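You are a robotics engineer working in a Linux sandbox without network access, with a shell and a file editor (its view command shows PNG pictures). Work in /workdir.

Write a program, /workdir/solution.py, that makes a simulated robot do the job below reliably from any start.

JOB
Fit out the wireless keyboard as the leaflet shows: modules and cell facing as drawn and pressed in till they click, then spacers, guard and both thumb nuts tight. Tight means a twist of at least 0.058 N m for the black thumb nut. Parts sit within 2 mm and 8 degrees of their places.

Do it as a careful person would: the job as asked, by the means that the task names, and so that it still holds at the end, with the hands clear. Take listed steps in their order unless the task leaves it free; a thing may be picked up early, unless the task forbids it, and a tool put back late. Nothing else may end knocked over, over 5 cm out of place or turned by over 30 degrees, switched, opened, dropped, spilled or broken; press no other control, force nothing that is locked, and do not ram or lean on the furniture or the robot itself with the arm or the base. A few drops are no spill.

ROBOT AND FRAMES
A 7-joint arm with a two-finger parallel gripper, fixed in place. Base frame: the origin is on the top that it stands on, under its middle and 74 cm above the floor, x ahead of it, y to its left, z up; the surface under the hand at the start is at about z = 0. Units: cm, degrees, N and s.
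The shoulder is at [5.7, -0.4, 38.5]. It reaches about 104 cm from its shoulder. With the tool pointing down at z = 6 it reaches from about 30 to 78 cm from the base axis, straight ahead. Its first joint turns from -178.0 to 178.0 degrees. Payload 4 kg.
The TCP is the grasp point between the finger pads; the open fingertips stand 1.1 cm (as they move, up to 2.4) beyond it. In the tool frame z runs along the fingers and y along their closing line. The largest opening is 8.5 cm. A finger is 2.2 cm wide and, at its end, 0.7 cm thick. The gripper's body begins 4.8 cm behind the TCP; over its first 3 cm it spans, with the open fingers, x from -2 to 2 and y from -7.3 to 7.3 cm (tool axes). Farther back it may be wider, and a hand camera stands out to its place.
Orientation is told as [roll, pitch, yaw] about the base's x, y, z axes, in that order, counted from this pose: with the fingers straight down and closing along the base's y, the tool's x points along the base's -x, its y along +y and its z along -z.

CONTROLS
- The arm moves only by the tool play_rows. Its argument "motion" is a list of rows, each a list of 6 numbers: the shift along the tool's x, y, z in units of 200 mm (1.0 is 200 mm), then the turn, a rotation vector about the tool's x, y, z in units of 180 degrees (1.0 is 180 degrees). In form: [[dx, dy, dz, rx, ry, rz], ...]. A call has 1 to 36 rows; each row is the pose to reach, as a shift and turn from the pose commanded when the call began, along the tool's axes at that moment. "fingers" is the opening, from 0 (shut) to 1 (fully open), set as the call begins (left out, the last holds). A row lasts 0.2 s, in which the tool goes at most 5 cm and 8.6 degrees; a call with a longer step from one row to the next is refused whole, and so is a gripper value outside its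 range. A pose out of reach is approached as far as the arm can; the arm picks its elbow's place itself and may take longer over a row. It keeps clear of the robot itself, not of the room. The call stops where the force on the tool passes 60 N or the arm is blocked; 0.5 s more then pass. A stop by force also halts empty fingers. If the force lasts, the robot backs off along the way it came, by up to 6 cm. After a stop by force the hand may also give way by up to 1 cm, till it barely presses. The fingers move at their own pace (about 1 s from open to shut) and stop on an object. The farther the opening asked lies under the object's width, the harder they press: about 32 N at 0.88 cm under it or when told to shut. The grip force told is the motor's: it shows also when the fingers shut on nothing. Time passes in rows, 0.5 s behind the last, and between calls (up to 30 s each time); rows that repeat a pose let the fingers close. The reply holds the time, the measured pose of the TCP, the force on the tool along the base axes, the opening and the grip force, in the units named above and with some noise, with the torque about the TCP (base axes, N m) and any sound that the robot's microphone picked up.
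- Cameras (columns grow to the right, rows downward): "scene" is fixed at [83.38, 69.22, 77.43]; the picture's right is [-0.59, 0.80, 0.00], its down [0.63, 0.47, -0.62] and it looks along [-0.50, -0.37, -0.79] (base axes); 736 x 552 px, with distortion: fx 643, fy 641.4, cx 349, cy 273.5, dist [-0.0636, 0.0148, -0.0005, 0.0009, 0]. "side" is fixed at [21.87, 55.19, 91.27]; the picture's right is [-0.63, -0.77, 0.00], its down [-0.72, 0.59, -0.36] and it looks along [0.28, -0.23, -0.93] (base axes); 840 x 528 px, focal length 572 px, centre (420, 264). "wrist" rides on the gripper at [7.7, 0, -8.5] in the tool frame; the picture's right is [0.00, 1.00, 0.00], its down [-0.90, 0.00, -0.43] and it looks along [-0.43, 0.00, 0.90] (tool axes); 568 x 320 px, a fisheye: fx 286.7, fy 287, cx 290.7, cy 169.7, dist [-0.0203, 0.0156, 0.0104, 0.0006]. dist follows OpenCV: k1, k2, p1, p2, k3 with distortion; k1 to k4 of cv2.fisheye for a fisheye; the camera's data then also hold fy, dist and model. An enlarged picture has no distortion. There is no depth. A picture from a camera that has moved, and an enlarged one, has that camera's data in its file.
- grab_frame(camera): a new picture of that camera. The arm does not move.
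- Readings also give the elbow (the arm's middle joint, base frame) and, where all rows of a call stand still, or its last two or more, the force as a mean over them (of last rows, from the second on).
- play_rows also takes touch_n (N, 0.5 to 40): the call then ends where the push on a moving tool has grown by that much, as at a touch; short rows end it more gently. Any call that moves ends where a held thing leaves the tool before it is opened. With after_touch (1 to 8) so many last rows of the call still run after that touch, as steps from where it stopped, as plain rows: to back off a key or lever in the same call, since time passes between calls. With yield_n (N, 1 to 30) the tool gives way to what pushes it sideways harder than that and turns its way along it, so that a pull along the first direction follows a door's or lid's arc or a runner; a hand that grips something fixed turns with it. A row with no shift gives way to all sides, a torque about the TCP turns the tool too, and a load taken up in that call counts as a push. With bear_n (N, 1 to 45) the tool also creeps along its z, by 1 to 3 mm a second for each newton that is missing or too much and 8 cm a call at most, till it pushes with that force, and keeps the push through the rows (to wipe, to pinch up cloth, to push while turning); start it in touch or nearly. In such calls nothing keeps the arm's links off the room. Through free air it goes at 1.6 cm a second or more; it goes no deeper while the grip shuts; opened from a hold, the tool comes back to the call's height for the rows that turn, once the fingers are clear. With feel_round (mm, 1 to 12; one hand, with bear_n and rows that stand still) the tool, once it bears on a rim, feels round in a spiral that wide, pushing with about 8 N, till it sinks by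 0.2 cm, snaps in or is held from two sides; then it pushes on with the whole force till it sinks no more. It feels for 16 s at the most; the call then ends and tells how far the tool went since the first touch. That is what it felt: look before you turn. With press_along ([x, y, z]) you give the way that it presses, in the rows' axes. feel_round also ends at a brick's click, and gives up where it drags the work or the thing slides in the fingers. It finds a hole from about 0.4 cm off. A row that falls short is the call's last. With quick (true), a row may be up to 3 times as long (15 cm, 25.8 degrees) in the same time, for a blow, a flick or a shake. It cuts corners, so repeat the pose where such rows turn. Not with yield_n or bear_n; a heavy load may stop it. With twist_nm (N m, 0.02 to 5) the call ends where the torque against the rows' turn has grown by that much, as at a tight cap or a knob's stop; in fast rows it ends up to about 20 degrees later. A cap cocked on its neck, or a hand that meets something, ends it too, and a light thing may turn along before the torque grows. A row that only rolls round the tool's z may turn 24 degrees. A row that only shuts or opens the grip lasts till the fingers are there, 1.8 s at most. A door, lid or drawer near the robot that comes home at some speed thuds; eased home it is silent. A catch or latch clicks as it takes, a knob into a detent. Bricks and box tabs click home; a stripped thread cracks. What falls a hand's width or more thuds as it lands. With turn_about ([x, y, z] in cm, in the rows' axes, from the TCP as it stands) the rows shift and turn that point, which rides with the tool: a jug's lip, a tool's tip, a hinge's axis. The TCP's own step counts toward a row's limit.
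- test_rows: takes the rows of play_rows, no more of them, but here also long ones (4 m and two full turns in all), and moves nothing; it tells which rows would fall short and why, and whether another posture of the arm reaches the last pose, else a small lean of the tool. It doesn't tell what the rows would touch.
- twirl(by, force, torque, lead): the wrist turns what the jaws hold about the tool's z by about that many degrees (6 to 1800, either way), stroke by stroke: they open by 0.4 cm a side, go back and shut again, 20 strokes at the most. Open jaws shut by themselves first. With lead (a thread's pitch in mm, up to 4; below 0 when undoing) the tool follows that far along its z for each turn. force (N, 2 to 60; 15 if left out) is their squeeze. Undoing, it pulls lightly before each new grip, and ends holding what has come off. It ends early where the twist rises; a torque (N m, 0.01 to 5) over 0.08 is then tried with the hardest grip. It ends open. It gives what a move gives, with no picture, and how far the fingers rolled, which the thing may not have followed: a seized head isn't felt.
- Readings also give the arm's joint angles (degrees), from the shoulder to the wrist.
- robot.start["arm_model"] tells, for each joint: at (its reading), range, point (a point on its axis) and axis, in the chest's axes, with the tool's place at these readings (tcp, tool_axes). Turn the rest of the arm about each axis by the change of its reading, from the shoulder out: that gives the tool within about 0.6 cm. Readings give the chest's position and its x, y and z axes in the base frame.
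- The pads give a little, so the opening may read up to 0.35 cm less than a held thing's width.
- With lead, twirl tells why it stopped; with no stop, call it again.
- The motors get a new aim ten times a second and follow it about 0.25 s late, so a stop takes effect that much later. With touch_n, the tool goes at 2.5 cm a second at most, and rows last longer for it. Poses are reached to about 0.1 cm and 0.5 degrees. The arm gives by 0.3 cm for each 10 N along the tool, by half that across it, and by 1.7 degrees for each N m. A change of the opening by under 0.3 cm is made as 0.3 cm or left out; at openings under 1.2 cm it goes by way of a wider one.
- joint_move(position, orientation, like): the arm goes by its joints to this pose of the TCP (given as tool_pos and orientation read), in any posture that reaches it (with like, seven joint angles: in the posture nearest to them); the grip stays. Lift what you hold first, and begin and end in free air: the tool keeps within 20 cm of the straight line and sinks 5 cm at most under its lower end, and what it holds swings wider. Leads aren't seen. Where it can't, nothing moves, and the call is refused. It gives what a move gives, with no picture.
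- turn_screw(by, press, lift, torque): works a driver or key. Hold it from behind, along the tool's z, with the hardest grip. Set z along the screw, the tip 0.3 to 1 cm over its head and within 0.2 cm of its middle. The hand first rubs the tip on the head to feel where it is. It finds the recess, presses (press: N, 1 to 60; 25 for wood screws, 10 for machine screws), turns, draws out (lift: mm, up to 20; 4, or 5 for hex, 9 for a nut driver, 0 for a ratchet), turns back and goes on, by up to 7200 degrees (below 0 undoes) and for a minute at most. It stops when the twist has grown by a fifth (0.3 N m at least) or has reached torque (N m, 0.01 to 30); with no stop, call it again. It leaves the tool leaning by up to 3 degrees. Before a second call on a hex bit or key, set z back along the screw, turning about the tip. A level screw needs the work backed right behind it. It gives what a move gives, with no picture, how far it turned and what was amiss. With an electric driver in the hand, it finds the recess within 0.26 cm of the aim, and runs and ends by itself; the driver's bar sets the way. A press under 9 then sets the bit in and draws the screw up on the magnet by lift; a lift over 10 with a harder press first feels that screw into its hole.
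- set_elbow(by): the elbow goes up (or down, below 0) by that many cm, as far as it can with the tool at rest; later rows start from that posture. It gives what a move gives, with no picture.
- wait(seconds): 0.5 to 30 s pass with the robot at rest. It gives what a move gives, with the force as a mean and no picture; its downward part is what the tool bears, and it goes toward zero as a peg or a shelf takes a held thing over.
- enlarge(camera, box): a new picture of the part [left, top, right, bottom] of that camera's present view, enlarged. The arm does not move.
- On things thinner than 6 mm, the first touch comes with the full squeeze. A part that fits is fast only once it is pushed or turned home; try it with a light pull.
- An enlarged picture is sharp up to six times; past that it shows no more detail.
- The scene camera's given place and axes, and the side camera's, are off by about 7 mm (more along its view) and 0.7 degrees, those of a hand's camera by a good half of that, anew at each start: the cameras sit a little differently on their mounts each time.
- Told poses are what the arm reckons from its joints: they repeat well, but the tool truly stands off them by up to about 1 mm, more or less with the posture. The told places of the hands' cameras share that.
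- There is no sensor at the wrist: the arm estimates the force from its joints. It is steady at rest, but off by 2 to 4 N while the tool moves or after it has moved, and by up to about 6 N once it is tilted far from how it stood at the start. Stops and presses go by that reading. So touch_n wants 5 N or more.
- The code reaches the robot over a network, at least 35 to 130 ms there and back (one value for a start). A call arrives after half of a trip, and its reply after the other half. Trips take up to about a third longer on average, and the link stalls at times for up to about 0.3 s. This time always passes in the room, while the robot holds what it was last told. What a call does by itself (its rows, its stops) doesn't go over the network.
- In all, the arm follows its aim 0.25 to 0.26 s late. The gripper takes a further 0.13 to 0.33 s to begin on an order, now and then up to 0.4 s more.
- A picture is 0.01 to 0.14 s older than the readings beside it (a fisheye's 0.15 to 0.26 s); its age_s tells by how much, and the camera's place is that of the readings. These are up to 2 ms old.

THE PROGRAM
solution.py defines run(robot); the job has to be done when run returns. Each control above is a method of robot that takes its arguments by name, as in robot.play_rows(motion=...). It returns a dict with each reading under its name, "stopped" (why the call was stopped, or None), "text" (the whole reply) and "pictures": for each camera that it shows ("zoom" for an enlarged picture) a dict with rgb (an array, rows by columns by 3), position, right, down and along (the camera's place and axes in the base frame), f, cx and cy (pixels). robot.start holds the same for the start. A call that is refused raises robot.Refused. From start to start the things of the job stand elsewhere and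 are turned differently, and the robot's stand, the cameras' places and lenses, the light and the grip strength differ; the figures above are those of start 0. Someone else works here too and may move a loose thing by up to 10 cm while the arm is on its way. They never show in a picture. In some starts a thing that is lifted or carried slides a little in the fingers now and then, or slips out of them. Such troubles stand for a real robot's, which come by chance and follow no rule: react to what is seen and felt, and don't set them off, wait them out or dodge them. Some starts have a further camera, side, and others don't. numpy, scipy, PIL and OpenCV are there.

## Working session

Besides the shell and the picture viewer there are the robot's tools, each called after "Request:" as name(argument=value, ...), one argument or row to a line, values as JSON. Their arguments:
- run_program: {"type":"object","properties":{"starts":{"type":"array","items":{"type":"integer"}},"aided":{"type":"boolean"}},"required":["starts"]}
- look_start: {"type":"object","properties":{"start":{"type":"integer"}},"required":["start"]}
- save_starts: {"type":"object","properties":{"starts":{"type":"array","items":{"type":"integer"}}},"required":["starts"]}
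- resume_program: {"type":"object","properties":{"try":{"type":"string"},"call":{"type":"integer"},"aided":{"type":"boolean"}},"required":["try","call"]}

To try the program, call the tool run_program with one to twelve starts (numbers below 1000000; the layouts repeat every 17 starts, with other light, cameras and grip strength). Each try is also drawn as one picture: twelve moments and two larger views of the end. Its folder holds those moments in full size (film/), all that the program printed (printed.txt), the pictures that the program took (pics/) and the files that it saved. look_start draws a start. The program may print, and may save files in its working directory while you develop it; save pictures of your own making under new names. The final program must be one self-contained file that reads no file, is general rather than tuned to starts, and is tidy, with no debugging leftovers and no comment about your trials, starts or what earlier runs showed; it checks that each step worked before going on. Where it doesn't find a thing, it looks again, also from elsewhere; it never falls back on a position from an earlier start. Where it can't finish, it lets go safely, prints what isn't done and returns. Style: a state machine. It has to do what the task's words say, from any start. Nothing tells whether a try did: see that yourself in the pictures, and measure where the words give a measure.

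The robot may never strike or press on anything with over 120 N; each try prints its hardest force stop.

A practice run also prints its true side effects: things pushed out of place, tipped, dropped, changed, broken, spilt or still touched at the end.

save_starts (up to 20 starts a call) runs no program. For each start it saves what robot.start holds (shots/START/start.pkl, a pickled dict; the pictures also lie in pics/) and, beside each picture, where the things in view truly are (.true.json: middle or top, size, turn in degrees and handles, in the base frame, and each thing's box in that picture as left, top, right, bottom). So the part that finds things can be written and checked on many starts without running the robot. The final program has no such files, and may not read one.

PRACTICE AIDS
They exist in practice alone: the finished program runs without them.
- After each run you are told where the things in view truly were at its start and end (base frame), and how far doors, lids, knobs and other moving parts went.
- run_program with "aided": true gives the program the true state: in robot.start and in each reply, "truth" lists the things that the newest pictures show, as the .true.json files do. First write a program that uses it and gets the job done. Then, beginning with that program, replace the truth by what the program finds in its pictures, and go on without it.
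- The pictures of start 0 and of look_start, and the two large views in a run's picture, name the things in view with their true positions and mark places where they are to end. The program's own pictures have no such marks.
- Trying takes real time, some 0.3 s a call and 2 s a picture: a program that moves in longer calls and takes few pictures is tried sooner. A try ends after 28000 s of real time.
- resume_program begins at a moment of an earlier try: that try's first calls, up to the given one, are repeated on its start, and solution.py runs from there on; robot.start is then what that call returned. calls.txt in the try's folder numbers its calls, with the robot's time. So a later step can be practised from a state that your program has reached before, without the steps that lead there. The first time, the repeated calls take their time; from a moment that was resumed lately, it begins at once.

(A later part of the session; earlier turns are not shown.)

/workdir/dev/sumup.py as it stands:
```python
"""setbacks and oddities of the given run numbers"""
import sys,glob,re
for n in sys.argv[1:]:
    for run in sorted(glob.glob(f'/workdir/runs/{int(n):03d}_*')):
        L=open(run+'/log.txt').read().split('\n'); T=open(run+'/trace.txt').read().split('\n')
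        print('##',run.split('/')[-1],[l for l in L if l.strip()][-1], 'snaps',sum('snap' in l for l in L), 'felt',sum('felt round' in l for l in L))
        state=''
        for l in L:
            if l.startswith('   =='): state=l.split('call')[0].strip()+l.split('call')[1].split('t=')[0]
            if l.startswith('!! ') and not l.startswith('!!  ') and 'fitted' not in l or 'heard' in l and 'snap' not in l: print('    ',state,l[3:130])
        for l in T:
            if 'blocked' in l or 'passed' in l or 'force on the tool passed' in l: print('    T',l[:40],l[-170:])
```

Request:
run_program(
  starts=[228,232,233,234,235,236,237,238,239,240,244,245],
)

```text
start 228: the program ran to its end; ended at 1706 s after 761 calls; force stops 0; side effects: none; picture: runs/073_start228/film.png
truly, at the start (base frame, cm): clear guard plate middle [24.7, 45.0, 1.9], turned 90.0 degrees; brass spacer middle [43.0, 61.8, 2.0], turned -100.0 degrees; brass spacer middle [45.6, 70.0, 1.0], turned -52.0 degrees; blue controller module middle [19.2, 29.9, 0.5], turned 170.0 degrees; red radio module middle [43.2, 25.3, 1.6], turned 80.0 degrees; purple display module middle [26.9, 31.1, 1.6], turned -166.0 degrees; green cell middle [42.0, 29.8, 1.7], turned -86.0 degrees; black thumb nut middle [20.2, 67.9, 0.8], turned -90.0 degrees; black thumb nut middle [23.2, 62.1, 1.7], turned -14.0 degrees; leaflet middle [7.3, 48.2, 13.3], turned 92.0 degrees
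truly, at the end (base frame, cm): clear guard plate middle [33.8, 45.1, 4.3], turned 90.0 degrees; brass spacer middle [33.8, 54.4, 3.2], turned -91.0 degrees; brass spacer middle [33.8, 35.7, 3.2], turned -31.0 degrees; blue controller module middle [33.8, 43.4, 3.0], turned 90.0 degrees; red radio module middle [33.8, 47.3, 2.9], turned 90.0 degrees; purple display module middle [33.8, 51.0, 2.9], turned 90.0 degrees; green cell middle [33.8, 39.2, 3.1], turned 90.0 degrees; black thumb nut middle [33.8, 35.6, 5.1], turned -38.0 degrees; black thumb nut middle [33.8, 54.4, 5.1], turned 11.0 degrees; wireless keyboard middle [37.4, 45.0, 3.0], turned 90.0 degrees; green kit board middle [33.2, 45.0, 1.0], turned 90.0 degrees; leaflet middle [7.3, 48.2, 13.3], turned 92.0 degrees
pick: the blue module is caught
lay_down: stopped in row 12: the held thing left the tool; the commanded pose is now the measured one
bring: stopped in row 5: the held thing left the tool; the commanded pose is now the measured one
The keyboard is fitted out.

start 232: the program ran to its end; ended at 1233 s after 514 calls; force stops 0; side effects: none; picture: runs/073_start232/film.png
truly, at the start (base frame, cm): clear guard plate middle [45.7, 17.9, 1.9], turned 45.0 degrees; brass spacer middle [54.7, 29.7, 2.0], turned -49.0 degrees; brass spacer middle [57.8, 33.2, 2.0], turned -144.0 degrees; blue controller module middle [31.2, -4.6, 1.6], turned 11.0 degrees; red radio module middle [30.4, 5.4, 1.6], turned 77.0 degrees; purple display module middle [51.0, -8.0, 0.6], turned -87.0 degrees; green cell middle [39.5, 1.4, 1.7], turned 79.0 degrees; black thumb nut middle [59.0, 26.7, 1.7], turned 167.0 degrees; black thumb nut middle [60.2, 21.6, 1.7], turned -2.0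 degrees; leaflet middle [37.8, 36.0, 13.3], turned 44.0 degrees; green kit board middle [51.8, 11.9, 1.0], turned 45.0 degrees; wireless keyboard middle [54.7, 8.9, 3.0], turned 45.0 degrees
truly, at the end (base frame, cm): clear guard plate middle [52.3, 11.5, 4.3], turned 45.0 degrees; brass spacer middle [58.9, 18.1, 3.2], turned -75.0 degrees; brass spacer middle [45.6, 4.9, 3.2], turned -135.0 degrees; blue controller module middle [51.0, 10.4, 3.0], turned 45.0 degrees; red radio module middle [53.8, 13.1, 2.9], turned 45.0 degrees; purple display module middle [56.5, 15.7, 2.9], turned 45.0 degrees; green cell middle [48.1, 7.4, 3.1], turned 45.0 degrees; black thumb nut middle [45.5, 4.9, 5.1], turned 138.0 degrees; black thumb nut middle [58.9, 18.1, 5.1], turned -33.0 degrees; wireless keyboard middle [54.7, 8.9, 3.0], turned 45.0 degrees; green kit board middle [51.8, 11.9, 1.0], turned 45.0 degrees; leaflet middle [37.8, 36.0, 13.3], turned 44.0 degrees
The keyboard is fitted out.

start 233: the program ran to its end; ended at 1259 s after 500 calls; force stops 0; side effects: none; picture: runs/073_start233/film.png
truly, at the start (base frame, cm): clear guard plate middle [49.3, 14.4, 1.9], turned 45.0 degrees; brass spacer middle [67.4, 14.5, 2.0], turned 134.0 degrees; brass spacer middle [58.1, 25.2, 2.0], turned 61.0 degrees; blue controller module middle [37.4, 4.2, 1.6], turned -153.0 degrees; red radio module middle [31.7, -11.5, 0.9], turned -141.0 degrees; purple display module middle [45.8, -13.2, 1.6], turned -75.0 degrees; green cell middle [48.9, -4.9, 1.7], turned 28.0 degrees; black thumb nut middle [64.8, 17.0, 1.7], turned 175.0 degrees; black thumb nut middle [81.3, 13.8, 0.7], turned 90.0 degrees; leaflet middle [35.4, 23.3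, 13.3], turned 40.0 degrees; green kit board middle [55.3, 8.4, 1.0], turned 45.0 degrees; wireless keyboard middle [58.3, 5.4, 3.0], turned 45.0 degrees
truly, at the end (base frame, cm): clear guard plate middle [55.7, 8.0, 4.3], turned 45.0 degrees; brass spacer middle [62.4, 14.6, 3.2], turned 106.0 degrees; brass spacer middle [49.2, 1.3, 3.2], turned 29.0 degrees; blue controller module middle [54.6, 6.8, 3.0], turned 45.0 degrees; red radio module middle [57.4, 9.6, 2.9], turned 45.0 degrees; purple display module middle [60.0, 12.2, 2.9], turned 45.0 degrees; green cell middle [51.6, 3.8, 3.1], turned 45.0 degrees; black thumb nut middle [49.1, 1.3, 5.1], turned 128.0 degrees; black thumb nut middle [62.4, 14.6, 5.1], turned -149.0 degrees; wireless keyboard middle [58.3, 5.4, 3.0], turned 45.0 degrees; green kit board middle [55.3, 8.4, 1.0], turned 45.0 degrees; leaflet middle [35.4, 23.3, 13.3], turned 40.0 degrees
The keyboard is fitted out.

start 234: the program ran to its end; ended at 1164 s after 457 calls; force stops 0; side effects: none; picture: runs/073_start234/film.png
truly, at the start (base frame, cm): clear guard plate middle [38.7, 10.8, 1.9], turned 45.0 degrees; brass spacer middle [58.6, 10.1, 2.0], turned 62.0 degrees; brass spacer middle [62.4, 20.7, 2.0], turned 56.0 degrees; blue controller module middle [26.3, 2.1, 1.6], turned -167.0 degrees; red radio module middle [32.6, -10.8, 1.6], turned 75.0 degrees; purple display module middle [35.4, -18.4, 1.6], turned 73.0 degrees; green cell middle [39.0, -11.2, 1.7], turned -13.0 degrees; black thumb nut middle [56.9, 26.8, 1.7], turned -74.0 degrees; black thumb nut middle [55.2, 13.2, 1.7], turned -22.0 degrees; wireless keyboard middle [47.7, 1.8, 3.0], turned 45.0 degrees; green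 kit board middle [44.7, 4.8, 1.0], turned 45.0 degrees; leaflet middle [28.2, 25.7, 13.3], turned 46.0 degrees
truly, at the end (base frame, cm): clear guard plate middle [45.2, 4.4, 4.3], turned 45.0 degrees; brass spacer middle [51.8, 11.1, 3.2], turned 104.0 degrees; brass spacer middle [38.6, -2.3, 3.2], turned 45.0 degrees; blue controller module middle [44.0, 3.3, 3.0], turned 45.0 degrees; red radio module middle [46.8, 6.0, 2.9], turned 45.0 degrees; purple display module middle [49.4, 8.6, 2.9], turned 45.0 degrees; green cell middle [41.1, 0.3, 3.1], turned 45.0 degrees; black thumb nut middle [38.5, -2.3, 5.1], turned -106.0 degrees; black thumb nut middle [51.8, 11.0, 5.1], turned -61.0 degrees; wireless keyboard middle [47.7, 1.8, 3.0], turned 45.0 degrees; green kit board middle [44.7, 4.8, 1.0], turned 45.0 degrees; leaflet middle [28.2, 25.7, 13.3], turned 46.0 degrees
The keyboard is fitted out.

start 235: the program ran to its end; ended at 1293 s after 526 calls; force stops 0; side effects: none; picture: runs/073_start235/film.png
truly, at the start (base frame, cm): clear guard plate middle [45.0, 24.7, 1.9], turned 180.0 degrees; brass spacer middle [25.4, 43.3, 2.0], turned -25.0 degrees; brass spacer middle [24.1, 25.0, 2.0], turned -142.0 degrees; blue controller module middle [58.7, 24.9, 1.6], turned -118.0 degrees; red radio module middle [67.8, 44.2, 1.6], turned -46.0 degrees; purple display module middle [65.5, 27.1, 1.6], turned 32.0 degrees; green cell middle [59.2, 40.8, 1.7], turned 109.0 degrees; black thumb nut middle [22.4, 19.0, 0.8], turned -77.0 degrees; black thumb nut middle [29.3, 38.2, 1.7], turned 167.0 degrees; wireless keyboard middle [45.0, 37.4, 3.0], turned 180.0 degrees; green kit board middle [45.0, 33.2, 1.0], turned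 180.0 degrees
truly, at the end (base frame, cm): clear guard plate middle [45.0, 33.9, 4.3], turned -180.0 degrees; brass spacer middle [35.6, 33.9, 3.2], turned 0.0 degrees; brass spacer middle [54.4, 33.8, 3.2], turned 180.0 degrees; blue controller module middle [46.6, 33.8, 3.0], turned 180.0 degrees; red radio module middle [42.7, 33.8, 2.9], turned 180.0 degrees; purple display module middle [39.0, 33.8, 2.9], turned 180.0 degrees; green cell middle [50.8, 33.8, 3.1], turned 180.0 degrees; black thumb nut middle [35.6, 33.8, 5.1], turned -171.0 degrees; black thumb nut middle [54.4, 33.8, 5.1], turned 129.0 degrees; wireless keyboard middle [45.0, 37.4, 3.0], turned -180.0 degrees; green kit board middle [45.0, 33.2, 1.0], turned 180.0 degrees; leaflet middle [53.5, 6.8, 13.3], turned 173.0 degrees
The keyboard is fitted out.

start 236: the program ran to its end; ended at 1194 s after 473 calls; force stops 0; side effects: none; picture: runs/073_start236/film.png
truly, at the start (base frame, cm): clear guard plate middle [29.7, 45.0, 1.9], turned 90.0 degrees; brass spacer middle [30.6, 65.5, 2.0], turned -84.0 degrees; brass spacer middle [24.3, 60.5, 0.5], turned 90.0 degrees; blue controller module middle [28.4, 31.3, 1.6], turned 110.0 degrees; red radio module middle [38.6, 24.8, 1.6], turned -117.0 degrees; purple display module middle [33.3, 14.8, 0.7], turned -4.0 degrees; green cell middle [42.8, 30.7, 1.7], turned -178.0 degrees; black thumb nut middle [37.5, 64.5, 1.7], turned -155.0 degrees; black thumb nut middle [41.1, 65.8, 1.7], turned 76.0 degrees; wireless keyboard middle [42.4, 45.0, 3.0], turned 90.0 degrees; green kit board middle [38.2, 45.0, 1.0], turned 90.0 degrees; green plug middle [41.5, -13.5, 0.5], turned 90.0 degrees; leaflet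 middle [12.0, 35.2, 13.3], turned 83.0 degrees
truly, at the end (base frame, cm): clear guard plate middle [38.9, 45.0, 4.3], turned 90.0 degrees; brass spacer middle [38.8, 54.4, 3.2], turned -90.0 degrees; brass spacer middle [38.9, 35.5, 3.2], turned 89.0 degrees; blue controller module middle [38.8, 43.4, 3.0], turned 90.0 degrees; red radio module middle [38.9, 47.3, 2.9], turned 90.0 degrees; purple display module middle [38.9, 51.0, 2.9], turned 90.0 degrees; green cell middle [38.8, 39.2, 3.1], turned 90.0 degrees; black thumb nut middle [38.8, 35.6, 5.1], turned 171.0 degrees; black thumb nut middle [38.9, 54.4, 5.1], turned 40.0 degrees; wireless keyboard middle [42.4, 45.0, 3.0], turned 90.0 degrees; green kit board middle [38.2, 45.0, 1.0], turned 90.0 degrees; leaflet middle [12.0, 35.2, 13.3], turned 83.0 degrees
The keyboard is fitted out.

start 237: the program ran to its end; ended at 1215 s after 485 calls; force stops 0; side effects: none; picture: runs/073_start237/film.png
truly, at the start (base frame, cm): clear guard plate middle [42.2, 21.4, 1.9], turned 45.0 degrees; brass spacer middle [53.8, 31.3, 2.0], turned 65.0 degrees; brass spacer middle [62.5, 27.9, 2.0], turned 46.0 degrees; blue controller module middle [36.8, -2.0, 1.6], turned 94.0 degrees; red radio module middle [41.8, -4.7, 1.6], turned -50.0 degrees; purple display module middle [33.7, -7.8, 1.6], turned 166.0 degrees; green cell middle [45.9, -0.8, 1.7], turned -124.0 degrees; black thumb nut middle [67.7, 24.8, 1.7], turned -55.0 degrees; black thumb nut middle [54.4, 37.5, 1.7], turned -10.0 degrees; wireless keyboard middle [51.2, 12.5, 3.0], turned 45.0 degrees; leaflet middle [26.3, 29.9, 13.3], turned 45.0 degrees; green kit board middle [48.2, 15.4, 1.0], turned 45.0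 degrees
truly, at the end (base frame, cm): clear guard plate middle [48.7, 15.1, 4.3], turned 45.0 degrees; brass spacer middle [42.0, 8.4, 3.2], turned 74.0 degrees; brass spacer middle [55.4, 21.6, 3.2], turned 61.0 degrees; blue controller module middle [47.5, 14.0, 2.9], turned 45.0 degrees; red radio module middle [50.3, 16.7, 2.9], turned 45.0 degrees; purple display module middle [52.9, 19.3, 2.9], turned 45.0 degrees; green cell middle [44.6, 11.0, 3.1], turned 44.0 degrees; black thumb nut middle [42.0, 8.4, 5.1], turned -97.0 degrees; black thumb nut middle [55.3, 21.7, 5.1], turned -43.0 degrees; wireless keyboard middle [51.2, 12.5, 3.0], turned 45.0 degrees; green kit board middle [48.2, 15.4, 1.0], turned 45.0 degrees; leaflet middle [26.3, 29.9, 13.3], turned 45.0 degrees
pick: the purple module is not where it was
line_up: the right thumb nut has slid in the fingers
The keyboard is fitted out.

start 238: the program ran to its end; ended at 1212 s after 499 calls; force stops 0; side effects: none; picture: runs/073_start238/film.png
truly, at the start (base frame, cm): clear guard plate middle [45.0, 24.7, 1.9], turned 180.0 degrees; brass spacer middle [31.9, 31.4, 2.0], turned -162.0 degrees; brass spacer middle [31.8, 38.6, 2.0], turned -14.0 degrees; blue controller module middle [65.9, 43.3, 1.6], turned 28.0 degrees; red radio module middle [61.1, 24.4, 1.6], turned -95.0 degrees; purple display module middle [66.6, 18.6, 0.6], turned 94.0 degrees; green cell middle [58.6, 32.2, 1.7], turned -168.0 degrees; black thumb nut middle [21.4, 44.3, 1.7], turned -78.0 degrees; black thumb nut middle [32.2, 35.1, 1.7], turned 78.0 degrees; wireless keyboard middle [45.0, 37.4, 3.0], turned 180.0 degrees; green kit board middle [45.0, 33.2, 1.0], turned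 180.0 degrees; leaflet middle [45.2, 6.6, 13.3], turned -176.0 degrees
truly, at the end (base frame, cm): clear guard plate middle [45.1, 33.8, 4.3], turned 180.0 degrees; brass spacer middle [54.4, 33.7, 3.2], turned -180.0 degrees; brass spacer middle [35.6, 33.7, 3.2], turned -60.0 degrees; blue controller module middle [46.7, 33.7, 3.0], turned 180.0 degrees; red radio module middle [42.7, 33.8, 2.9], turned 180.0 degrees; purple display module middle [39.0, 33.8, 2.9], turned -180.0 degrees; green cell middle [50.8, 33.8, 3.1], turned -180.0 degrees; black thumb nut middle [35.6, 33.7, 5.1], turned -107.0 degrees; black thumb nut middle [54.4, 33.8, 5.1], turned 40.0 degrees; wireless keyboard middle [45.0, 37.3, 3.0], turned -180.0 degrees; green kit board middle [45.0, 33.2, 1.0], turned 180.0 degrees; leaflet middle [45.2, 6.6, 13.3], turned -176.0 degrees
pick: the blue module is not where it was
The keyboard is fitted out.

start 239: the program ran to its end; ended at 1178 s after 510 calls; force stops 0; side effects: none; picture: runs/073_start239/film.png
truly, at the start (base frame, cm): clear guard plate middle [45.0, 24.7, 1.9], turned 180.0 degrees; brass spacer middle [27.9, 22.9, 2.0], turned 25.0 degrees; brass spacer middle [20.6, 41.6, 2.0], turned 60.0 degrees; blue controller module middle [65.1, 42.6, 1.6], turned -6.0 degrees; red radio module middle [59.3, 23.9, 1.6], turned 10.0 degrees; purple display module middle [70.6, 41.0, 1.6], turned 88.0 degrees; green cell middle [59.4, 36.9, 1.7], turned 11.0 degrees; black thumb nut middle [29.1, 43.0, 1.7], turned 169.0 degrees; black thumb nut middle [21.6, 32.4, 1.7], turned 159.0 degrees; leaflet middle [53.6, 6.2, 13.3], turned -171.0 degrees; green kit board middle [45.0, 33.2, 1.0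], turned 180.0 degrees; wireless keyboard middle [45.0, 37.4, 3.0], turned 180.0 degrees
truly, at the end (base frame, cm): clear guard plate middle [45.1, 33.8, 4.3], turned -180.0 degrees; brass spacer middle [35.7, 33.7, 3.2], turned 0.0 degrees; brass spacer middle [54.5, 33.8, 3.2], turned 60.0 degrees; blue controller module middle [46.7, 33.8, 3.0], turned -180.0 degrees; red radio module middle [42.8, 33.8, 2.9], turned 180.0 degrees; purple display module middle [39.1, 33.8, 2.9], turned -180.0 degrees; green cell middle [50.9, 33.8, 3.1], turned -179.0 degrees; black thumb nut middle [35.7, 33.8, 5.1], turned 133.0 degrees; black thumb nut middle [54.5, 33.8, 5.1], turned 117.0 degrees; wireless keyboard middle [45.0, 37.4, 3.0], turned -180.0 degrees; green kit board middle [45.0, 33.2, 1.0], turned -180.0 degrees; leaflet middle [53.6, 6.2, 13.3], turned -171.0 degrees
bring: stopped in row 6: the held thing left the tool; the commanded pose is now the measured one
The keyboard is fitted out.

start 240: the program ran to its end; ended at 1232 s after 519 calls; force stops 0; side effects: none; picture: runs/073_start240/film.png
truly, at the start (base frame, cm): clear guard plate middle [49.3, 14.4, 1.9], turned 45.0 degrees; brass spacer middle [56.1, 28.6, 0.5], turned 21.0 degrees; brass spacer middle [80.4, 17.6, 2.0], turned 76.0 degrees; blue controller module middle [38.3, -6.3, 1.6], turned 161.0 degrees; red radio module middle [52.7, -13.8, 0.6], turned 138.0 degrees; purple display module middle [44.6, -6.9, 1.6], turned 55.0 degrees; green cell middle [45.8, -0.8, 1.7], turned -146.0 degrees; black thumb nut middle [67.2, 31.1, 1.7], turned -34.0 degrees; black thumb nut middle [69.8, 25.0, 1.7], turned -58.0 degrees; wireless keyboard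 middle [58.3, 5.4, 3.0], turned 45.0 degrees; green kit board middle [55.3, 8.4, 1.0], turned 45.0 degrees
truly, at the end (base frame, cm): clear guard plate middle [55.7, 8.0, 4.3], turned 45.0 degrees; brass spacer middle [49.0, 1.3, 3.2], turned 165.0 degrees; brass spacer middle [62.3, 14.6, 3.2], turned 45.0 degrees; blue controller module middle [54.6, 6.8, 3.0], turned 45.0 degrees; red radio module middle [57.3, 9.6, 2.9], turned 45.0 degrees; purple display module middle [60.0, 12.2, 2.9], turned 45.0 degrees; green cell middle [51.6, 3.8, 3.1], turned 45.0 degrees; black thumb nut middle [49.1, 1.3, 5.1], turned -67.0 degrees; black thumb nut middle [62.4, 14.6, 5.1], turned -97.0 degrees; wireless keyboard middle [58.3, 5.4, 3.0], turned 45.0 degrees; green kit board middle [55.3, 8.4, 1.0], turned 45.0 degrees; leaflet middle [37.0, 27.3, 13.3], turned 43.0 degrees
The keyboard is fitted out.

start 244: the program ran to its end; ended at 1087 s after 412 calls; force stops 0; side effects: none; picture: runs/073_start244/film.png
truly, at the start (base frame, cm): clear guard plate middle [29.7, 40.0, 1.9], turned 90.0 degrees; brass spacer middle [37.4, 58.0, 2.0], turned -144.0 degrees; brass spacer middle [26.0, 64.3, 1.0], turned -140.0 degrees; blue controller module middle [47.6, 18.2, 1.6], turned 38.0 degrees; red radio module middle [34.7, 25.1, 1.6], turned 151.0 degrees; purple display module middle [26.9, 22.1, 1.6], turned 53.0 degrees; green cell middle [42.2, 22.5, 1.7], turned 90.0 degrees; black thumb nut middle [34.2, 53.1, 1.7], turned -143.0 degrees; black thumb nut middle [30.2, 59.7, 1.7], turned 63.0 degrees; leaflet middle [11.5, 42.4, 13.3], turned 86.0 degrees; green kit board middle [38.2, 40.0, 1.0], turned 90.0 degrees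; wireless keyboard middle [42.4, 40.0, 3.0], turned 90.0 degrees
truly, at the end (base frame, cm): clear guard plate middle [38.8, 40.0, 4.3], turned 90.0 degrees; brass spacer middle [38.8, 30.7, 3.2], turned -151.0 degrees; brass spacer middle [38.9, 49.5, 3.2], turned -150.0 degrees; blue controller module middle [38.8, 38.5, 3.0], turned 90.0 degrees; red radio module middle [38.8, 42.4, 2.9], turned 90.0 degrees; purple display module middle [38.8, 46.1, 2.9], turned 90.0 degrees; green cell middle [38.8, 34.3, 3.1], turned 90.0 degrees; black thumb nut middle [38.8, 49.5, 5.1], turned -178.0 degrees; black thumb nut middle [38.8, 30.7, 5.1], turned 25.0 degrees; wireless keyboard middle [42.4, 40.0, 3.0], turned 90.0 degrees; green kit board middle [38.2, 40.0, 1.0], turned 90.0 degrees; leaflet middle [11.5, 42.4, 13.3], turned 86.0 degrees
The keyboard is fitted out.

start 245: the program ran to its end; ended at 1542 s after 645 calls; force stops 0; side effects: none; picture: runs/073_start245/film.png
truly, at the start (base frame, cm): clear guard plate middle [24.7, 45.0, 1.9], turned 90.0 degrees; brass spacer middle [43.0, 61.8, 2.0], turned -100.0 degrees; brass spacer middle [45.6, 70.0, 1.0], turned -52.0 degrees; blue controller module middle [19.2, 29.9, 0.5], turned 170.0 degrees; red radio module middle [43.2, 25.3, 1.6], turned 80.0 degrees; purple display module middle [26.9, 31.1, 1.6], turned -166.0 degrees; green cell middle [42.0, 29.8, 1.7], turned -86.0 degrees; black thumb nut middle [20.2, 67.9, 0.8], turned -90.0 degrees; black thumb nut middle [23.2, 62.1, 1.7], turned -14.0 degrees; leaflet middle [7.3, 48.2, 13.3], turned 92.0 degrees; green kit board middle [33.2, 45.0, 1.0], turned 90.0 degrees; wireless keyboard middle [37.4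, 45.0, 3.0], turned 90.0 degrees
truly, at the end (base frame, cm): clear guard plate middle [33.8, 45.1, 4.3], turned 90.0 degrees; brass spacer middle [33.8, 54.5, 3.2], turned -90.0 degrees; brass spacer middle [33.8, 35.6, 3.2], turned -30.0 degrees; blue controller module middle [33.7, 43.4, 3.0], turned 90.0 degrees; red radio module middle [33.8, 47.3, 2.9], turned 90.0 degrees; purple display module middle [33.8, 51.0, 2.9], turned 90.0 degrees; green cell middle [33.8, 39.2, 3.1], turned 90.0 degrees; black thumb nut middle [33.8, 35.6, 5.1], turned -137.0 degrees; black thumb nut middle [33.8, 54.4, 5.1], turned -49.0 degrees; wireless keyboard middle [37.4, 45.0, 3.0], turned 90.0 degrees; green kit board middle [33.2, 45.0, 1.0], turned 90.0 degrees; leaflet middle [7.3, 48.2, 13.3], turned 92.0 degrees
bring: stopped in row 17: the held thing left the tool; the commanded pose is now the measured one
bring: stopped in row 6: the held thing left the tool; the commanded pose is now the measured one
The keyboard is fitted out.
```

```bash
cd /workdir; python dev/sumup.py 73; for s in 228 245 239; do echo "#### $s"; grep -n -B12 -A3 '^!!' runs/073_start$s/log.txt | cut -c1-190 | grep -v "fitted out" | head -90; done
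```

```text
## 073_start228 !! The keyboard is fitted out. snaps 4 felt 0
     == [4] 119 pick blue module  pick: the blue module is caught
     == [76] 553 lay_down left thumb nut  lay_down: stopped in row 12: the held thing left the tool; the commanded pose is now the measured one
     == [89] 646 bring right thumb nut  bring: stopped in row 5: the held thing left the tool; the commanded pose is now the measured one
## 073_start232 !! The keyboard is fitted out. snaps 4 felt 0
## 073_start233 !! The keyboard is fitted out. snaps 4 felt 2
## 073_start234 !! The keyboard is fitted out. snaps 4 felt 0
## 073_start235 !! The keyboard is fitted out. snaps 4 felt 0
## 073_start236 !! The keyboard is fitted out. snaps 4 felt 1
## 073_start237 !! The keyboard is fitted out. snaps 4 felt 0
     == [20] 180 pick purple module  pick: the purple module is not where it was
     == [70] 439 line_up right thumb nut  line_up: the right thumb nut has slid in the fingers
## 073_start238 !! The keyboard is fitted out. snaps 4 felt 1
     == [4] 101 pick blue module  pick: the blue module is not where it was
## 073_start239 !! The keyboard is fitted out. snaps 4 felt 0
     == [64] 432 bring left thumb nut  bring: stopped in row 6: the held thing left the tool; the commanded pose is now the measured one
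## 073_start240 !! The keyboard is fitted out. snaps 4 felt 0
## 073_start244 !! The keyboard is fitted out. snaps 4 felt 1
## 073_start245 !! The keyboard is fitted out. snaps 4 felt 0
     == [38] 324 bring cell  bring: stopped in row 17: the held thing left the tool; the commanded pose is now the measured one
     == [53] 414 bring left spacer  bring: stopped in row 6: the held thing left the tool; the commanded pose is now the measured one
#### 228
15-   examine blue module: credit 3.30 support 0.82 tilt 173 yaw 170 [19.2  29.91  0.22] 1 (pic 33) (pic 34)
16-   examine red module: credit 2.68 support 0.81 tilt 0 yaw 80 [43.3  25.35  1.86] 1 (pic 35) (pic 36)
17-   examine purple module: credit 3.36 support 0.79 tilt 0 yaw -166 [26.96 31.15  1.83] 1 (pic 37) (pic 38)
18-   examine cell: credit 3.87 support 0.85 tilt 23 yaw -86 [42.11 29.85  1.67] 2
19-   == [3] call 119 begin_step blue module t=231
20-   == [4] call 119 pick blue module t=231
21-   grasp width 3.3 open 4.4 lean 0 work 6.0 cost 6.38 (pic 39)
22-   hover support 0.82 [ 0.06 -0.   -0.03  0.05 -0.17 -0.22]
23-   floor felt; spare -0.01 growth 0.14 change 0.05
24-   shut 3.4 42.5
25-   aside [ 0.   -0.4   0.05]
26-   caught 0.36 [-3.1, -1.3, 3.6]
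27:!! pick: the blue module is caught
28-   == [5] call 133 recover blue module t=263
29-   == [6] call 134 locate blue module t=266 (pic 40) (pic 41)
30-   examine blue module: credit 3.30 support 0.78 tilt 173 yaw 170 [19.37 29.61  0.23] 1
--
69-   == [17] call 238 bring blue module t=469
70-   == [18] call 241 line_up blue module t=481 (pic 59)
71-   held support 0.76 [ 0.01  0.   -0.01  0.13  0.1  -0.03] (pic 60)
72-   held support 0.77 [-0.    0.    0.   -0.01 -0.06 -0.02] (pic 61)
73-   keyboard support 0.86 [ 0.01  0.01 -0.01] [ 0.01  0.02 -0.01  0.   -0.   -0.05]
74-   == [19] call 250 set_down blue module t=491
75-   touch True landing 0.43 [ 0.07 -0.04  0.47 -0.02  0.13 -0.24]
76-   plug 16 [ 0.05 -0.04  0.43] [-1.4, -4.5, 16.1]
77-   plug 22 [-0.01  0.    0.29] [-0.9, -1.7, 17.9] (pic 62)
78-   stands support 0.90 [-0.02 -0.01 -0.01  0.29  0.45 -0.11]
79-   == [20] call 259 press_home blue module t=505
80-   top 0.22
81:!!     ['heard: snap']
82-   bear 24 -0.13 [-2.4, -4.1, 20.7]
83-   eased -0.06 [0.6, 1.2, 4.5]
84-   == [21] call 269 check blue module t=522 (pic 63)
--
93-   == [25] call 286 bring red module t=545
94-   == [26] call 288 line_up red module t=550 (pic 66)
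95-   held support 0.59 [ 0.   -0.   -0.01  0.12  0.11 -0.  ] (pic 67)
96-   held support 0.62 [ 0.01  0.   -0.02 -0.13 -0.63 -0.01] (pic 68)
97-   keyboard support 0.97 [-0.04 -0.02 -0.01] [-0.03 -0.01 -0.01 -0.    0.   -0.08]
98-   == [27] call 295 set_down red module t=558
99-   touch True landing 0.43 [ 0.06  0.    0.51 -0.15 -0.22  0.15]
100-   plug 16 [0.06 0.   0.48] [-3.6, -3.8, 16.3]
101-   plug 22 [0.   0.03 0.28] [-2.6, -3.0, 18.3] (pic 69)
102-   stands support 0.82 [-0.02 -0.05 -0.02  1.93  1.26 -0.44]
103-   == [28] call 304 press_home red module t=571
104-   top 0.35
105:!!     ['heard: snap']
106-   bear 24 -0.02 [-4.4, -4.5, 21.8]
107-   eased 0.03 [-2.3, 0.7, 5.2]
108-   == [29] call 312 check red module t=586 (pic 70)
--
117-   == [33] call 325 bring purple module t=605
118-   == [34] call 328 line_up purple module t=612 (pic 73)
119-   held support 0.81 [ 0.   -0.01 -0.   -0.26  0.04 -0.08] (pic 74)
120-   held support 0.84 [-0.01  0.    0.01 -0.21 -0.11  0.01] (pic 75)
121-   keyboard support 0.91 [ 0.03  0.01 -0.01] [ 0.02  0.01 -0.01  0.01 -0.01  0.06]
122-   == [35] call 337 set_down purple module t=622
123-   touch True landing 0.43 [ 0.08 -0.    0.46  0.11 -0.08 -0.15]
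124-   plug 16 [ 0.08 -0.01  0.43] [-2.8, -2.7, 14.5]
125-   plug 22 [0.01 0.01 0.2 ] [-3.3, -3.3, 19.1] (pic 76)
126-   stands support 0.90 [-0.   -0.   -0.04 -0.29 -0.34 -0.08]
127-   == [36] call 346 press_home purple module t=635
128-   top 0.23
129:!!     ['heard: snap']
130-   bear 24 0.0 [-3.6, -5.5, 22.3]
131-   eased 0.07 [-0.3, -0.3, 3.6]
132-   == [37] call 356 check purple module t=652 (pic 77)
--
139-   shut 1.4 44.3 (pic 79)
140-   held support 0.78 [-0.01  0.    0.    0.    0.24  0.22]
141-   == [41] call 374 bring cell t=676
142-   == [42] call 377 line_up cell t=684 (pic 80)
143-   held support 0.79 [-0.02  0.    0.02  0.02 -0.11  0.05] (pic 81)
144-   held support 0.79 [ 0.01 -0.   -0.01 -0.01  0.13 -0.06] (pic 82)
145-   keyboard support 0.88 [-0.03  0.01  0.  ] [-0.01  0.02  0.   -0.   -0.   -0.02]
146-   == [43] call 384 set_down cell t=692
147-   touch True landing 0.49 [-0.03  0.03  0.5   0.02  0.   -0.05] (pic 83)
148-   stands support 0.71 [-0.   -0.01 -0.01  0.06 -0.43 -0.01]
149-   == [44] call 390 press_home cell t=700
150-   top 0.54
151:!!     ['heard: snap']
152-   bear 24 0.03 [-3.9, -4.8, 21.9]
153-   eased 0.07 [-0.9, 0.0, 4.2]
154-   == [45] call 397 check cell t=714 (pic 84)
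--
222-   lay work 4.0 then 2.18 lean 1 [17.    8.5   1.78] 12 (pic 110)
223-   held support 0.62 [ 0.02  0.   -0.02 -0.    0.4   0.01]
224-   == [74] call 534 locate left thumb nut t=948 (pic 111) (pic 112)
225-   examine left thumb nut: credit 1.01 support 0.65 tilt 90 yaw -1 [24.63 61.99  1.76] 1
226-   == [75] call 540 pick left thumb nut t=953
#### 245
54-   == [14] call 201 bring blue module t=408
55-   == [15] call 203 line_up blue module t=415 (pic 50)
56-   held support 0.83 [-0.   -0.    0.01 -0.24  0.12 -0.12] (pic 51)
57-   held support 0.85 [ 0.   -0.   -0.   -0.01  0.04 -0.01] (pic 52)
58-   keyboard support 0.88 [0.01 0.   0.01] [ 0.01  0.    0.01 -0.   -0.01  0.05]
59-   == [16] call 210 set_down blue module t=423
60-   touch True landing 0.43 [ 0.03 -0.    0.51  0.09  0.31 -0.2 ]
61-   plug 16 [ 0.05 -0.02  0.43] [-2.0, -4.0, 15.7]
62-   plug 22 [ 0.05 -0.01  0.23] [-1.0, -3.5, 22.0] (pic 53)
63-   stands support 0.93 [ 0.03 -0.   -0.01  0.08 -0.38 -0.16]
64-   == [17] call 219 press_home blue module t=437
65-   top 0.12
66:!!     ['heard: snap']
67-   bear 24 -0.2 [-2.1, -2.0, 20.7]
68-   eased -0.15 [0.7, 1.9, 3.9]
69-   == [18] call 226 check blue module t=452 (pic 54)
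--
78-   == [22] call 239 bring red module t=470
79-   == [23] call 241 line_up red module t=475 (pic 57)
80-   held support 0.77 [ 0.01  0.01 -0.01 -0.35  0.12 -0.06] (pic 58)
81-   held support 0.73 [ 0.01  0.   -0.01 -0.23 -0.01  0.  ] (pic 59)
82-   keyboard support 0.91 [ 0.    0.   -0.01] [ 0.01  0.   -0.01 -0.   -0.01  0.04]
83-   == [24] call 248 set_down red module t=484
84-   touch True landing 0.43 [ 0.05 -0.02  0.53  0.02  0.09 -0.15]
85-   plug 16 [0.06 0.   0.29] [-2.7, -2.6, 14.7]
86-   plug 22 [ 0.07 -0.    0.27] [-2.0, -1.7, 21.8] (pic 60)
87-   stands support 0.91 [ 0.04 -0.03  0.01  1.7  -1.11  0.31]
88-   == [25] call 257 press_home red module t=497
89-   top 0.26
90:!!     ['heard: snap']
91-   bear 24 -0.09 [-3.3, -5.0, 23.0]
92-   eased -0.04 [0.3, 2.0, 2.2]
93-   == [26] call 264 check red module t=512 (pic 61)
--
98-   grasp width 1.4 open 2.5 lean 0 work 0.0 cost 0.02 (pic 62)
99-   hover support 0.93 [-0.01  0.02  0.   -0.02  0.    0.02]
100-   shut 1.41 42.6 (pic 63)
101-   held support 0.82 [ 0.05  0.   -0.02 -0.39  0.14  0.72]
102-   == [30] call 279 bring purple module t=534
103-   == [31] call 283 line_up purple module t=548 (pic 64)
104-   held support 0.79 [ 0.02 -0.   -0.02 -0.22  0.07 -0.21] (pic 65)
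105-   held support 0.85 [ 0.01 -0.01 -0.02  0.03 -0.19  0.15] (pic 66)
106-   keyboard support 0.93 [-0.01  0.04 -0.01] [-0.01  0.05 -0.01  0.    0.   -0.05]
107-   == [32] call 293 set_down purple module t=559
108-   touch True landing 0.43 [-0.03 -0.04  0.56 -0.18  0.02 -0.01]
109-   plug 16 [-0.01 -0.05  0.46] [-1.7, -4.2, 14.4]
110:!!     ['heard: snap']
111-   plug 22 [-0.02 -0.04  0.16] [-1.8, -4.2, 22.3]
112-   == [33] call 300 press_home purple module t=571
113-   top 0.1
114-   bear 24 -0.1 [-3.0, -4.1, 22.1]
115-   eased -0.06 [0.8, 3.4, 3.7]
116-   == [34] call 307 check purple module t=586 (pic 67)
117-   stands support 0.75 [ 0.   -0.01 -0.    0.04 -0.18  0.25]
118-   == [35] call 309 end_step purple module t=587
119-   == [36] call 309 begin_step cell t=587
120-   == [37] call 309 pick cell t=587
121-   grasp width 1.4 open 2.5 lean 0 work 0.0 cost 0.00 (pic 68)
122-   hover support 0.71 [-0.   -0.01  0.02  0.02 -0.28  0.12]
123-   shut 1.41 43.0 (pic 69)
124-   held support 0.76 [ 0.06 -0.07 -0.04 -0.05  1.47  0.26]
125-   == [38] call 324 bring cell t=611
126:!! bring: stopped in row 17: the held thing left the tool; the commanded pose is now the measured one
127-   == [39] call 326 recover cell t=615
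128-   == [40] call 330 locate cell t=622 (pic 70) (pic 71)
129-   examine cell: credit 3.74 support 0.86 tilt 157 yaw -2 [37.14 30.62  1.72] 1
--
133-   shut 1.41 42.5 (pic 73)
134-   held support 0.70 [-0.08  0.01  0.03  0.01 -0.14 -0.26]
135-   == [42] call 346 bring cell t=646
136-   == [43] call 348 line_up cell t=652 (pic 74)
137-   held support 0.69 [ 0.01 -0.01 -0.01 -0.04  0.18  0.02] (pic 75)
138-   held support 0.77 [ 0.04  0.   -0.04 -0.05  0.45  0.04] (pic 76)
139-   keyboard support 0.88 [ 0.03 -0.02  0.  ] [ 0.01  0.03  0.   -0.01 -0.   -0.07]
140-   == [44] call 356 set_down cell t=660
141-   touch True landing 0.49 [-0.01  0.04  0.58 -0.07  0.37  0.24] (pic 77)
142-   stands support 0.81 [-0.07  0.03 -0.    0.12  0.87  0.18]
143-   == [45] call 362 press_home cell t=669
144-   top 0.54
145:!!     ['heard: snap']
146-   bear 24 -0.03 [-3.4, -2.8, 22.0]
147-   eased 0.01 [-0.1, 1.6, 2.9]
148-   == [46] call 369 check cell t=683 (pic 78)
--
156-   held support 0.90 [-0.01 -0.06 -0.01  0.37  0.02  0.11]
157-   == [50] call 388 lay_down left spacer t=730
158-   lay work 1.0 then 0.01 lean 20 [13.5 -1.   2. ] 1 (pic 81)
159-   held support 0.93 [ 0.    0.   -0.   -0.05 -0.    0.04]
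160-   == [51] call 396 locate left spacer t=746 (pic 82) (pic 83)
161-   examine left spacer: credit 0.89 support 0.82 tilt 180 yaw 30 [34.14 58.52  2.01] 1
#### 239
29-   grasp width 1.8 open 2.9 lean 0 work 0.0 cost 0.00 (pic 38)
30-   hover support 0.94 [ 0.   -0.02  0.03 -0.17 -0.03 -0.04]
31-   shut 1.81 41.6 (pic 39)
32-   held support 0.87 [ 0.01  0.03  0.    0.18 -0.1  -0.32]
33-   == [8] call 138 bring blue module t=247
34-   == [9] call 141 line_up blue module t=257 (pic 40)
35-   held support 0.83 [ 0.02 -0.    0.05 -0.29  0.13 -0.09] (pic 41)
36-   held support 0.85 [-0.02  0.    0.02 -0.17 -0.2  -0.  ] (pic 42)
37-   keyboard support 0.87 [ 0.   -0.03 -0.01] [ 0.   -0.03 -0.01 -0.    0.   -0.04]
38-   == [10] call 151 set_down blue module t=268
39-   touch True landing 0.43 [ 0.01 -0.01  0.52  0.47 -0.09 -0.01]
40-   plug 16 [-0.    0.01  0.4 ] [-2.8, -2.1, 14.6]
41:!!     ['heard: snap']
42-   plug 22 [0.03 0.01 0.13] [-2.9, -1.9, 21.4]
43-   == [11] call 158 press_home blue module t=280
44-   top 0.03
--
56-   == [16] call 180 bring red module t=313
57-   == [17] call 183 line_up red module t=322 (pic 46)
58-   held support 0.63 [-0.    0.   -0.   -0.23 -0.12  0.03] (pic 47)
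59-   held support 0.56 [ 0.02  0.   -0.02 -0.09  0.25 -0.11] (pic 48)
60-   keyboard support 0.93 [-0.01  0.04 -0.  ] [-0.    0.01 -0.    0.01 -0.   -0.06]
61-   == [18] call 193 set_down red module t=333
62-   touch True landing 0.43 [-0.01  0.05  0.48 -0.53  0.04 -0.4 ]
63-   plug 16 [-0.    0.05  0.42] [-2.8, -2.8, 16.4]
64-   plug 22 [0.   0.03 0.29] [-1.9, -1.9, 21.8] (pic 49)
65-   stands support 0.88 [ 0.01  0.08  0.04  0.48 -0.5   0.01]
66-   == [19] call 202 press_home red module t=346
67-   top 0.34
68:!!     ['heard: snap']
69-   bear 24 -0.05 [-4.7, -1.8, 20.5]
70-   eased -0.01 [-0.4, 2.6, 3.6]
71-   == [20] call 209 check red module t=360 (pic 50)
--
85-   == [26] call 238 pick purple module t=400
86-   grasp width 1.4 open 2.5 lean 0 work 0.0 cost 0.02 (pic 56)
87-   hover support 0.98 [ 0.02  0.01  0.01  0.   -0.03  0.01]
88-   shut 1.4 41.9 (pic 57)
89-   held support 0.78 [-0.03  0.03  0.02  0.22 -0.31 -0.08]
90-   == [27] call 251 bring purple module t=419
91-   == [28] call 254 line_up purple module t=426 (pic 58)
92-   held support 0.73 [ 0.15 -0.02 -0.   -0.3   1.42 -0.01] (pic 59)
93-   held support 0.78 [-0.01  0.   -0.   -0.04 -0.21 -0.24] (pic 60)
94-   keyboard support 0.93 [ 0.02 -0.    0.  ] [ 0.02  0.02  0.    0.01  0.01 -0.01]
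95-   == [29] call 264 set_down purple module t=436
96-   touch True landing 0.43 [ 0.03  0.02  0.68  0.13 -0.09 -0.03]
97:!!     ['heard: snap']
98-   plug 16 [0.01 0.09 0.13] [-1.8, 2.2, 9.7]
99-   == [30] call 270 press_home purple module t=446
100-   top 0.03
--
110-   shut 1.4 41.7 (pic 63)
111-   held support 0.79 [ 0.02 -0.    0.   -0.04 -0.22 -0.17]
112-   == [35] call 296 bring cell t=485
113-   == [36] call 299 line_up cell t=493 (pic 64)
114-   held support 0.78 [-0.01  0.01  0.01  0.01 -0.04  0.05] (pic 65)
115-   held support 0.83 [ 0.01 -0.   -0.01 -0.01  0.12 -0.06] (pic 66)
116-   keyboard support 0.89 [ 0.02 -0.04 -0.  ] [ 0.03 -0.03 -0.   -0.   -0.    0.04]
117-   == [37] call 306 set_down cell t=500
118-   touch True landing 0.49 [ 0.02 -0.04  0.49  0.28  0.13  0.43] (pic 67)
119-   stands support 0.65 [ 0.04 -0.04  0.02  0.46  0.09  0.32]
120-   == [38] call 312 press_home cell t=508
121-   top 0.48
122:!!     ['heard: snap']
123-   bear 24 0.04 [-3.1, -1.9, 22.5]
124-   eased 0.06 [2.6, 2.6, 2.6]
125-   == [39] call 322 check cell t=525 (pic 68)
--
171-   == [59] call 412 set_down guard t=660
172-   touch True landing 0 [ 0.01  0.03  0.   -0.02 -0.06  0.06]
173-   == [60] call 416 check guard t=668 (pic 86)
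174-   stands support 0.80 [ 0.    0.03  0.08 -0.16  0.03  0.15]
175-   == [61] call 418 end_step guard t=669
176-   == [62] call 418 begin_step left thumb nut t=669
177-   == [63] call 418 pick left thumb nut t=669
178-   grasp width 1.6 open 2.7 lean 0 work 0.0 cost 0.01 (pic 87)
179-   hover support 0.61 [-0.01 -0.02  0.    0.03 -0.05  0.03]
180-   shut 1.57 42.1 (pic 88)
181-   held support 0.58 [-0.04  0.05 -0.02  0.22 -1.59  0.07]
182-   == [64] call 432 bring left thumb nut t=688
183:!! bring: stopped in row 6: the held thing left the tool; the commanded pose is now the measured one
184-   == [65] call 434 recover left thumb nut t=690
185-   == [66] call 438 locate left thumb nut t=696 (pic 89) (pic 90)
186-   examine left thumb nut: credit 1.33 support 0.79 tilt 1 yaw 106 [26.89 32.34  1.85] 2
--
220-   touch True landing 0.42 [-0.01 -0.05  0.37  0.06  0.17  0.27]
221-   == [79] call 501 tighten right thumb nut t=969
222-   twirl 720.0 None 7.42
223-   twirl 720.0 None 7.39
224-   twirl 720.0 None 7.19
```

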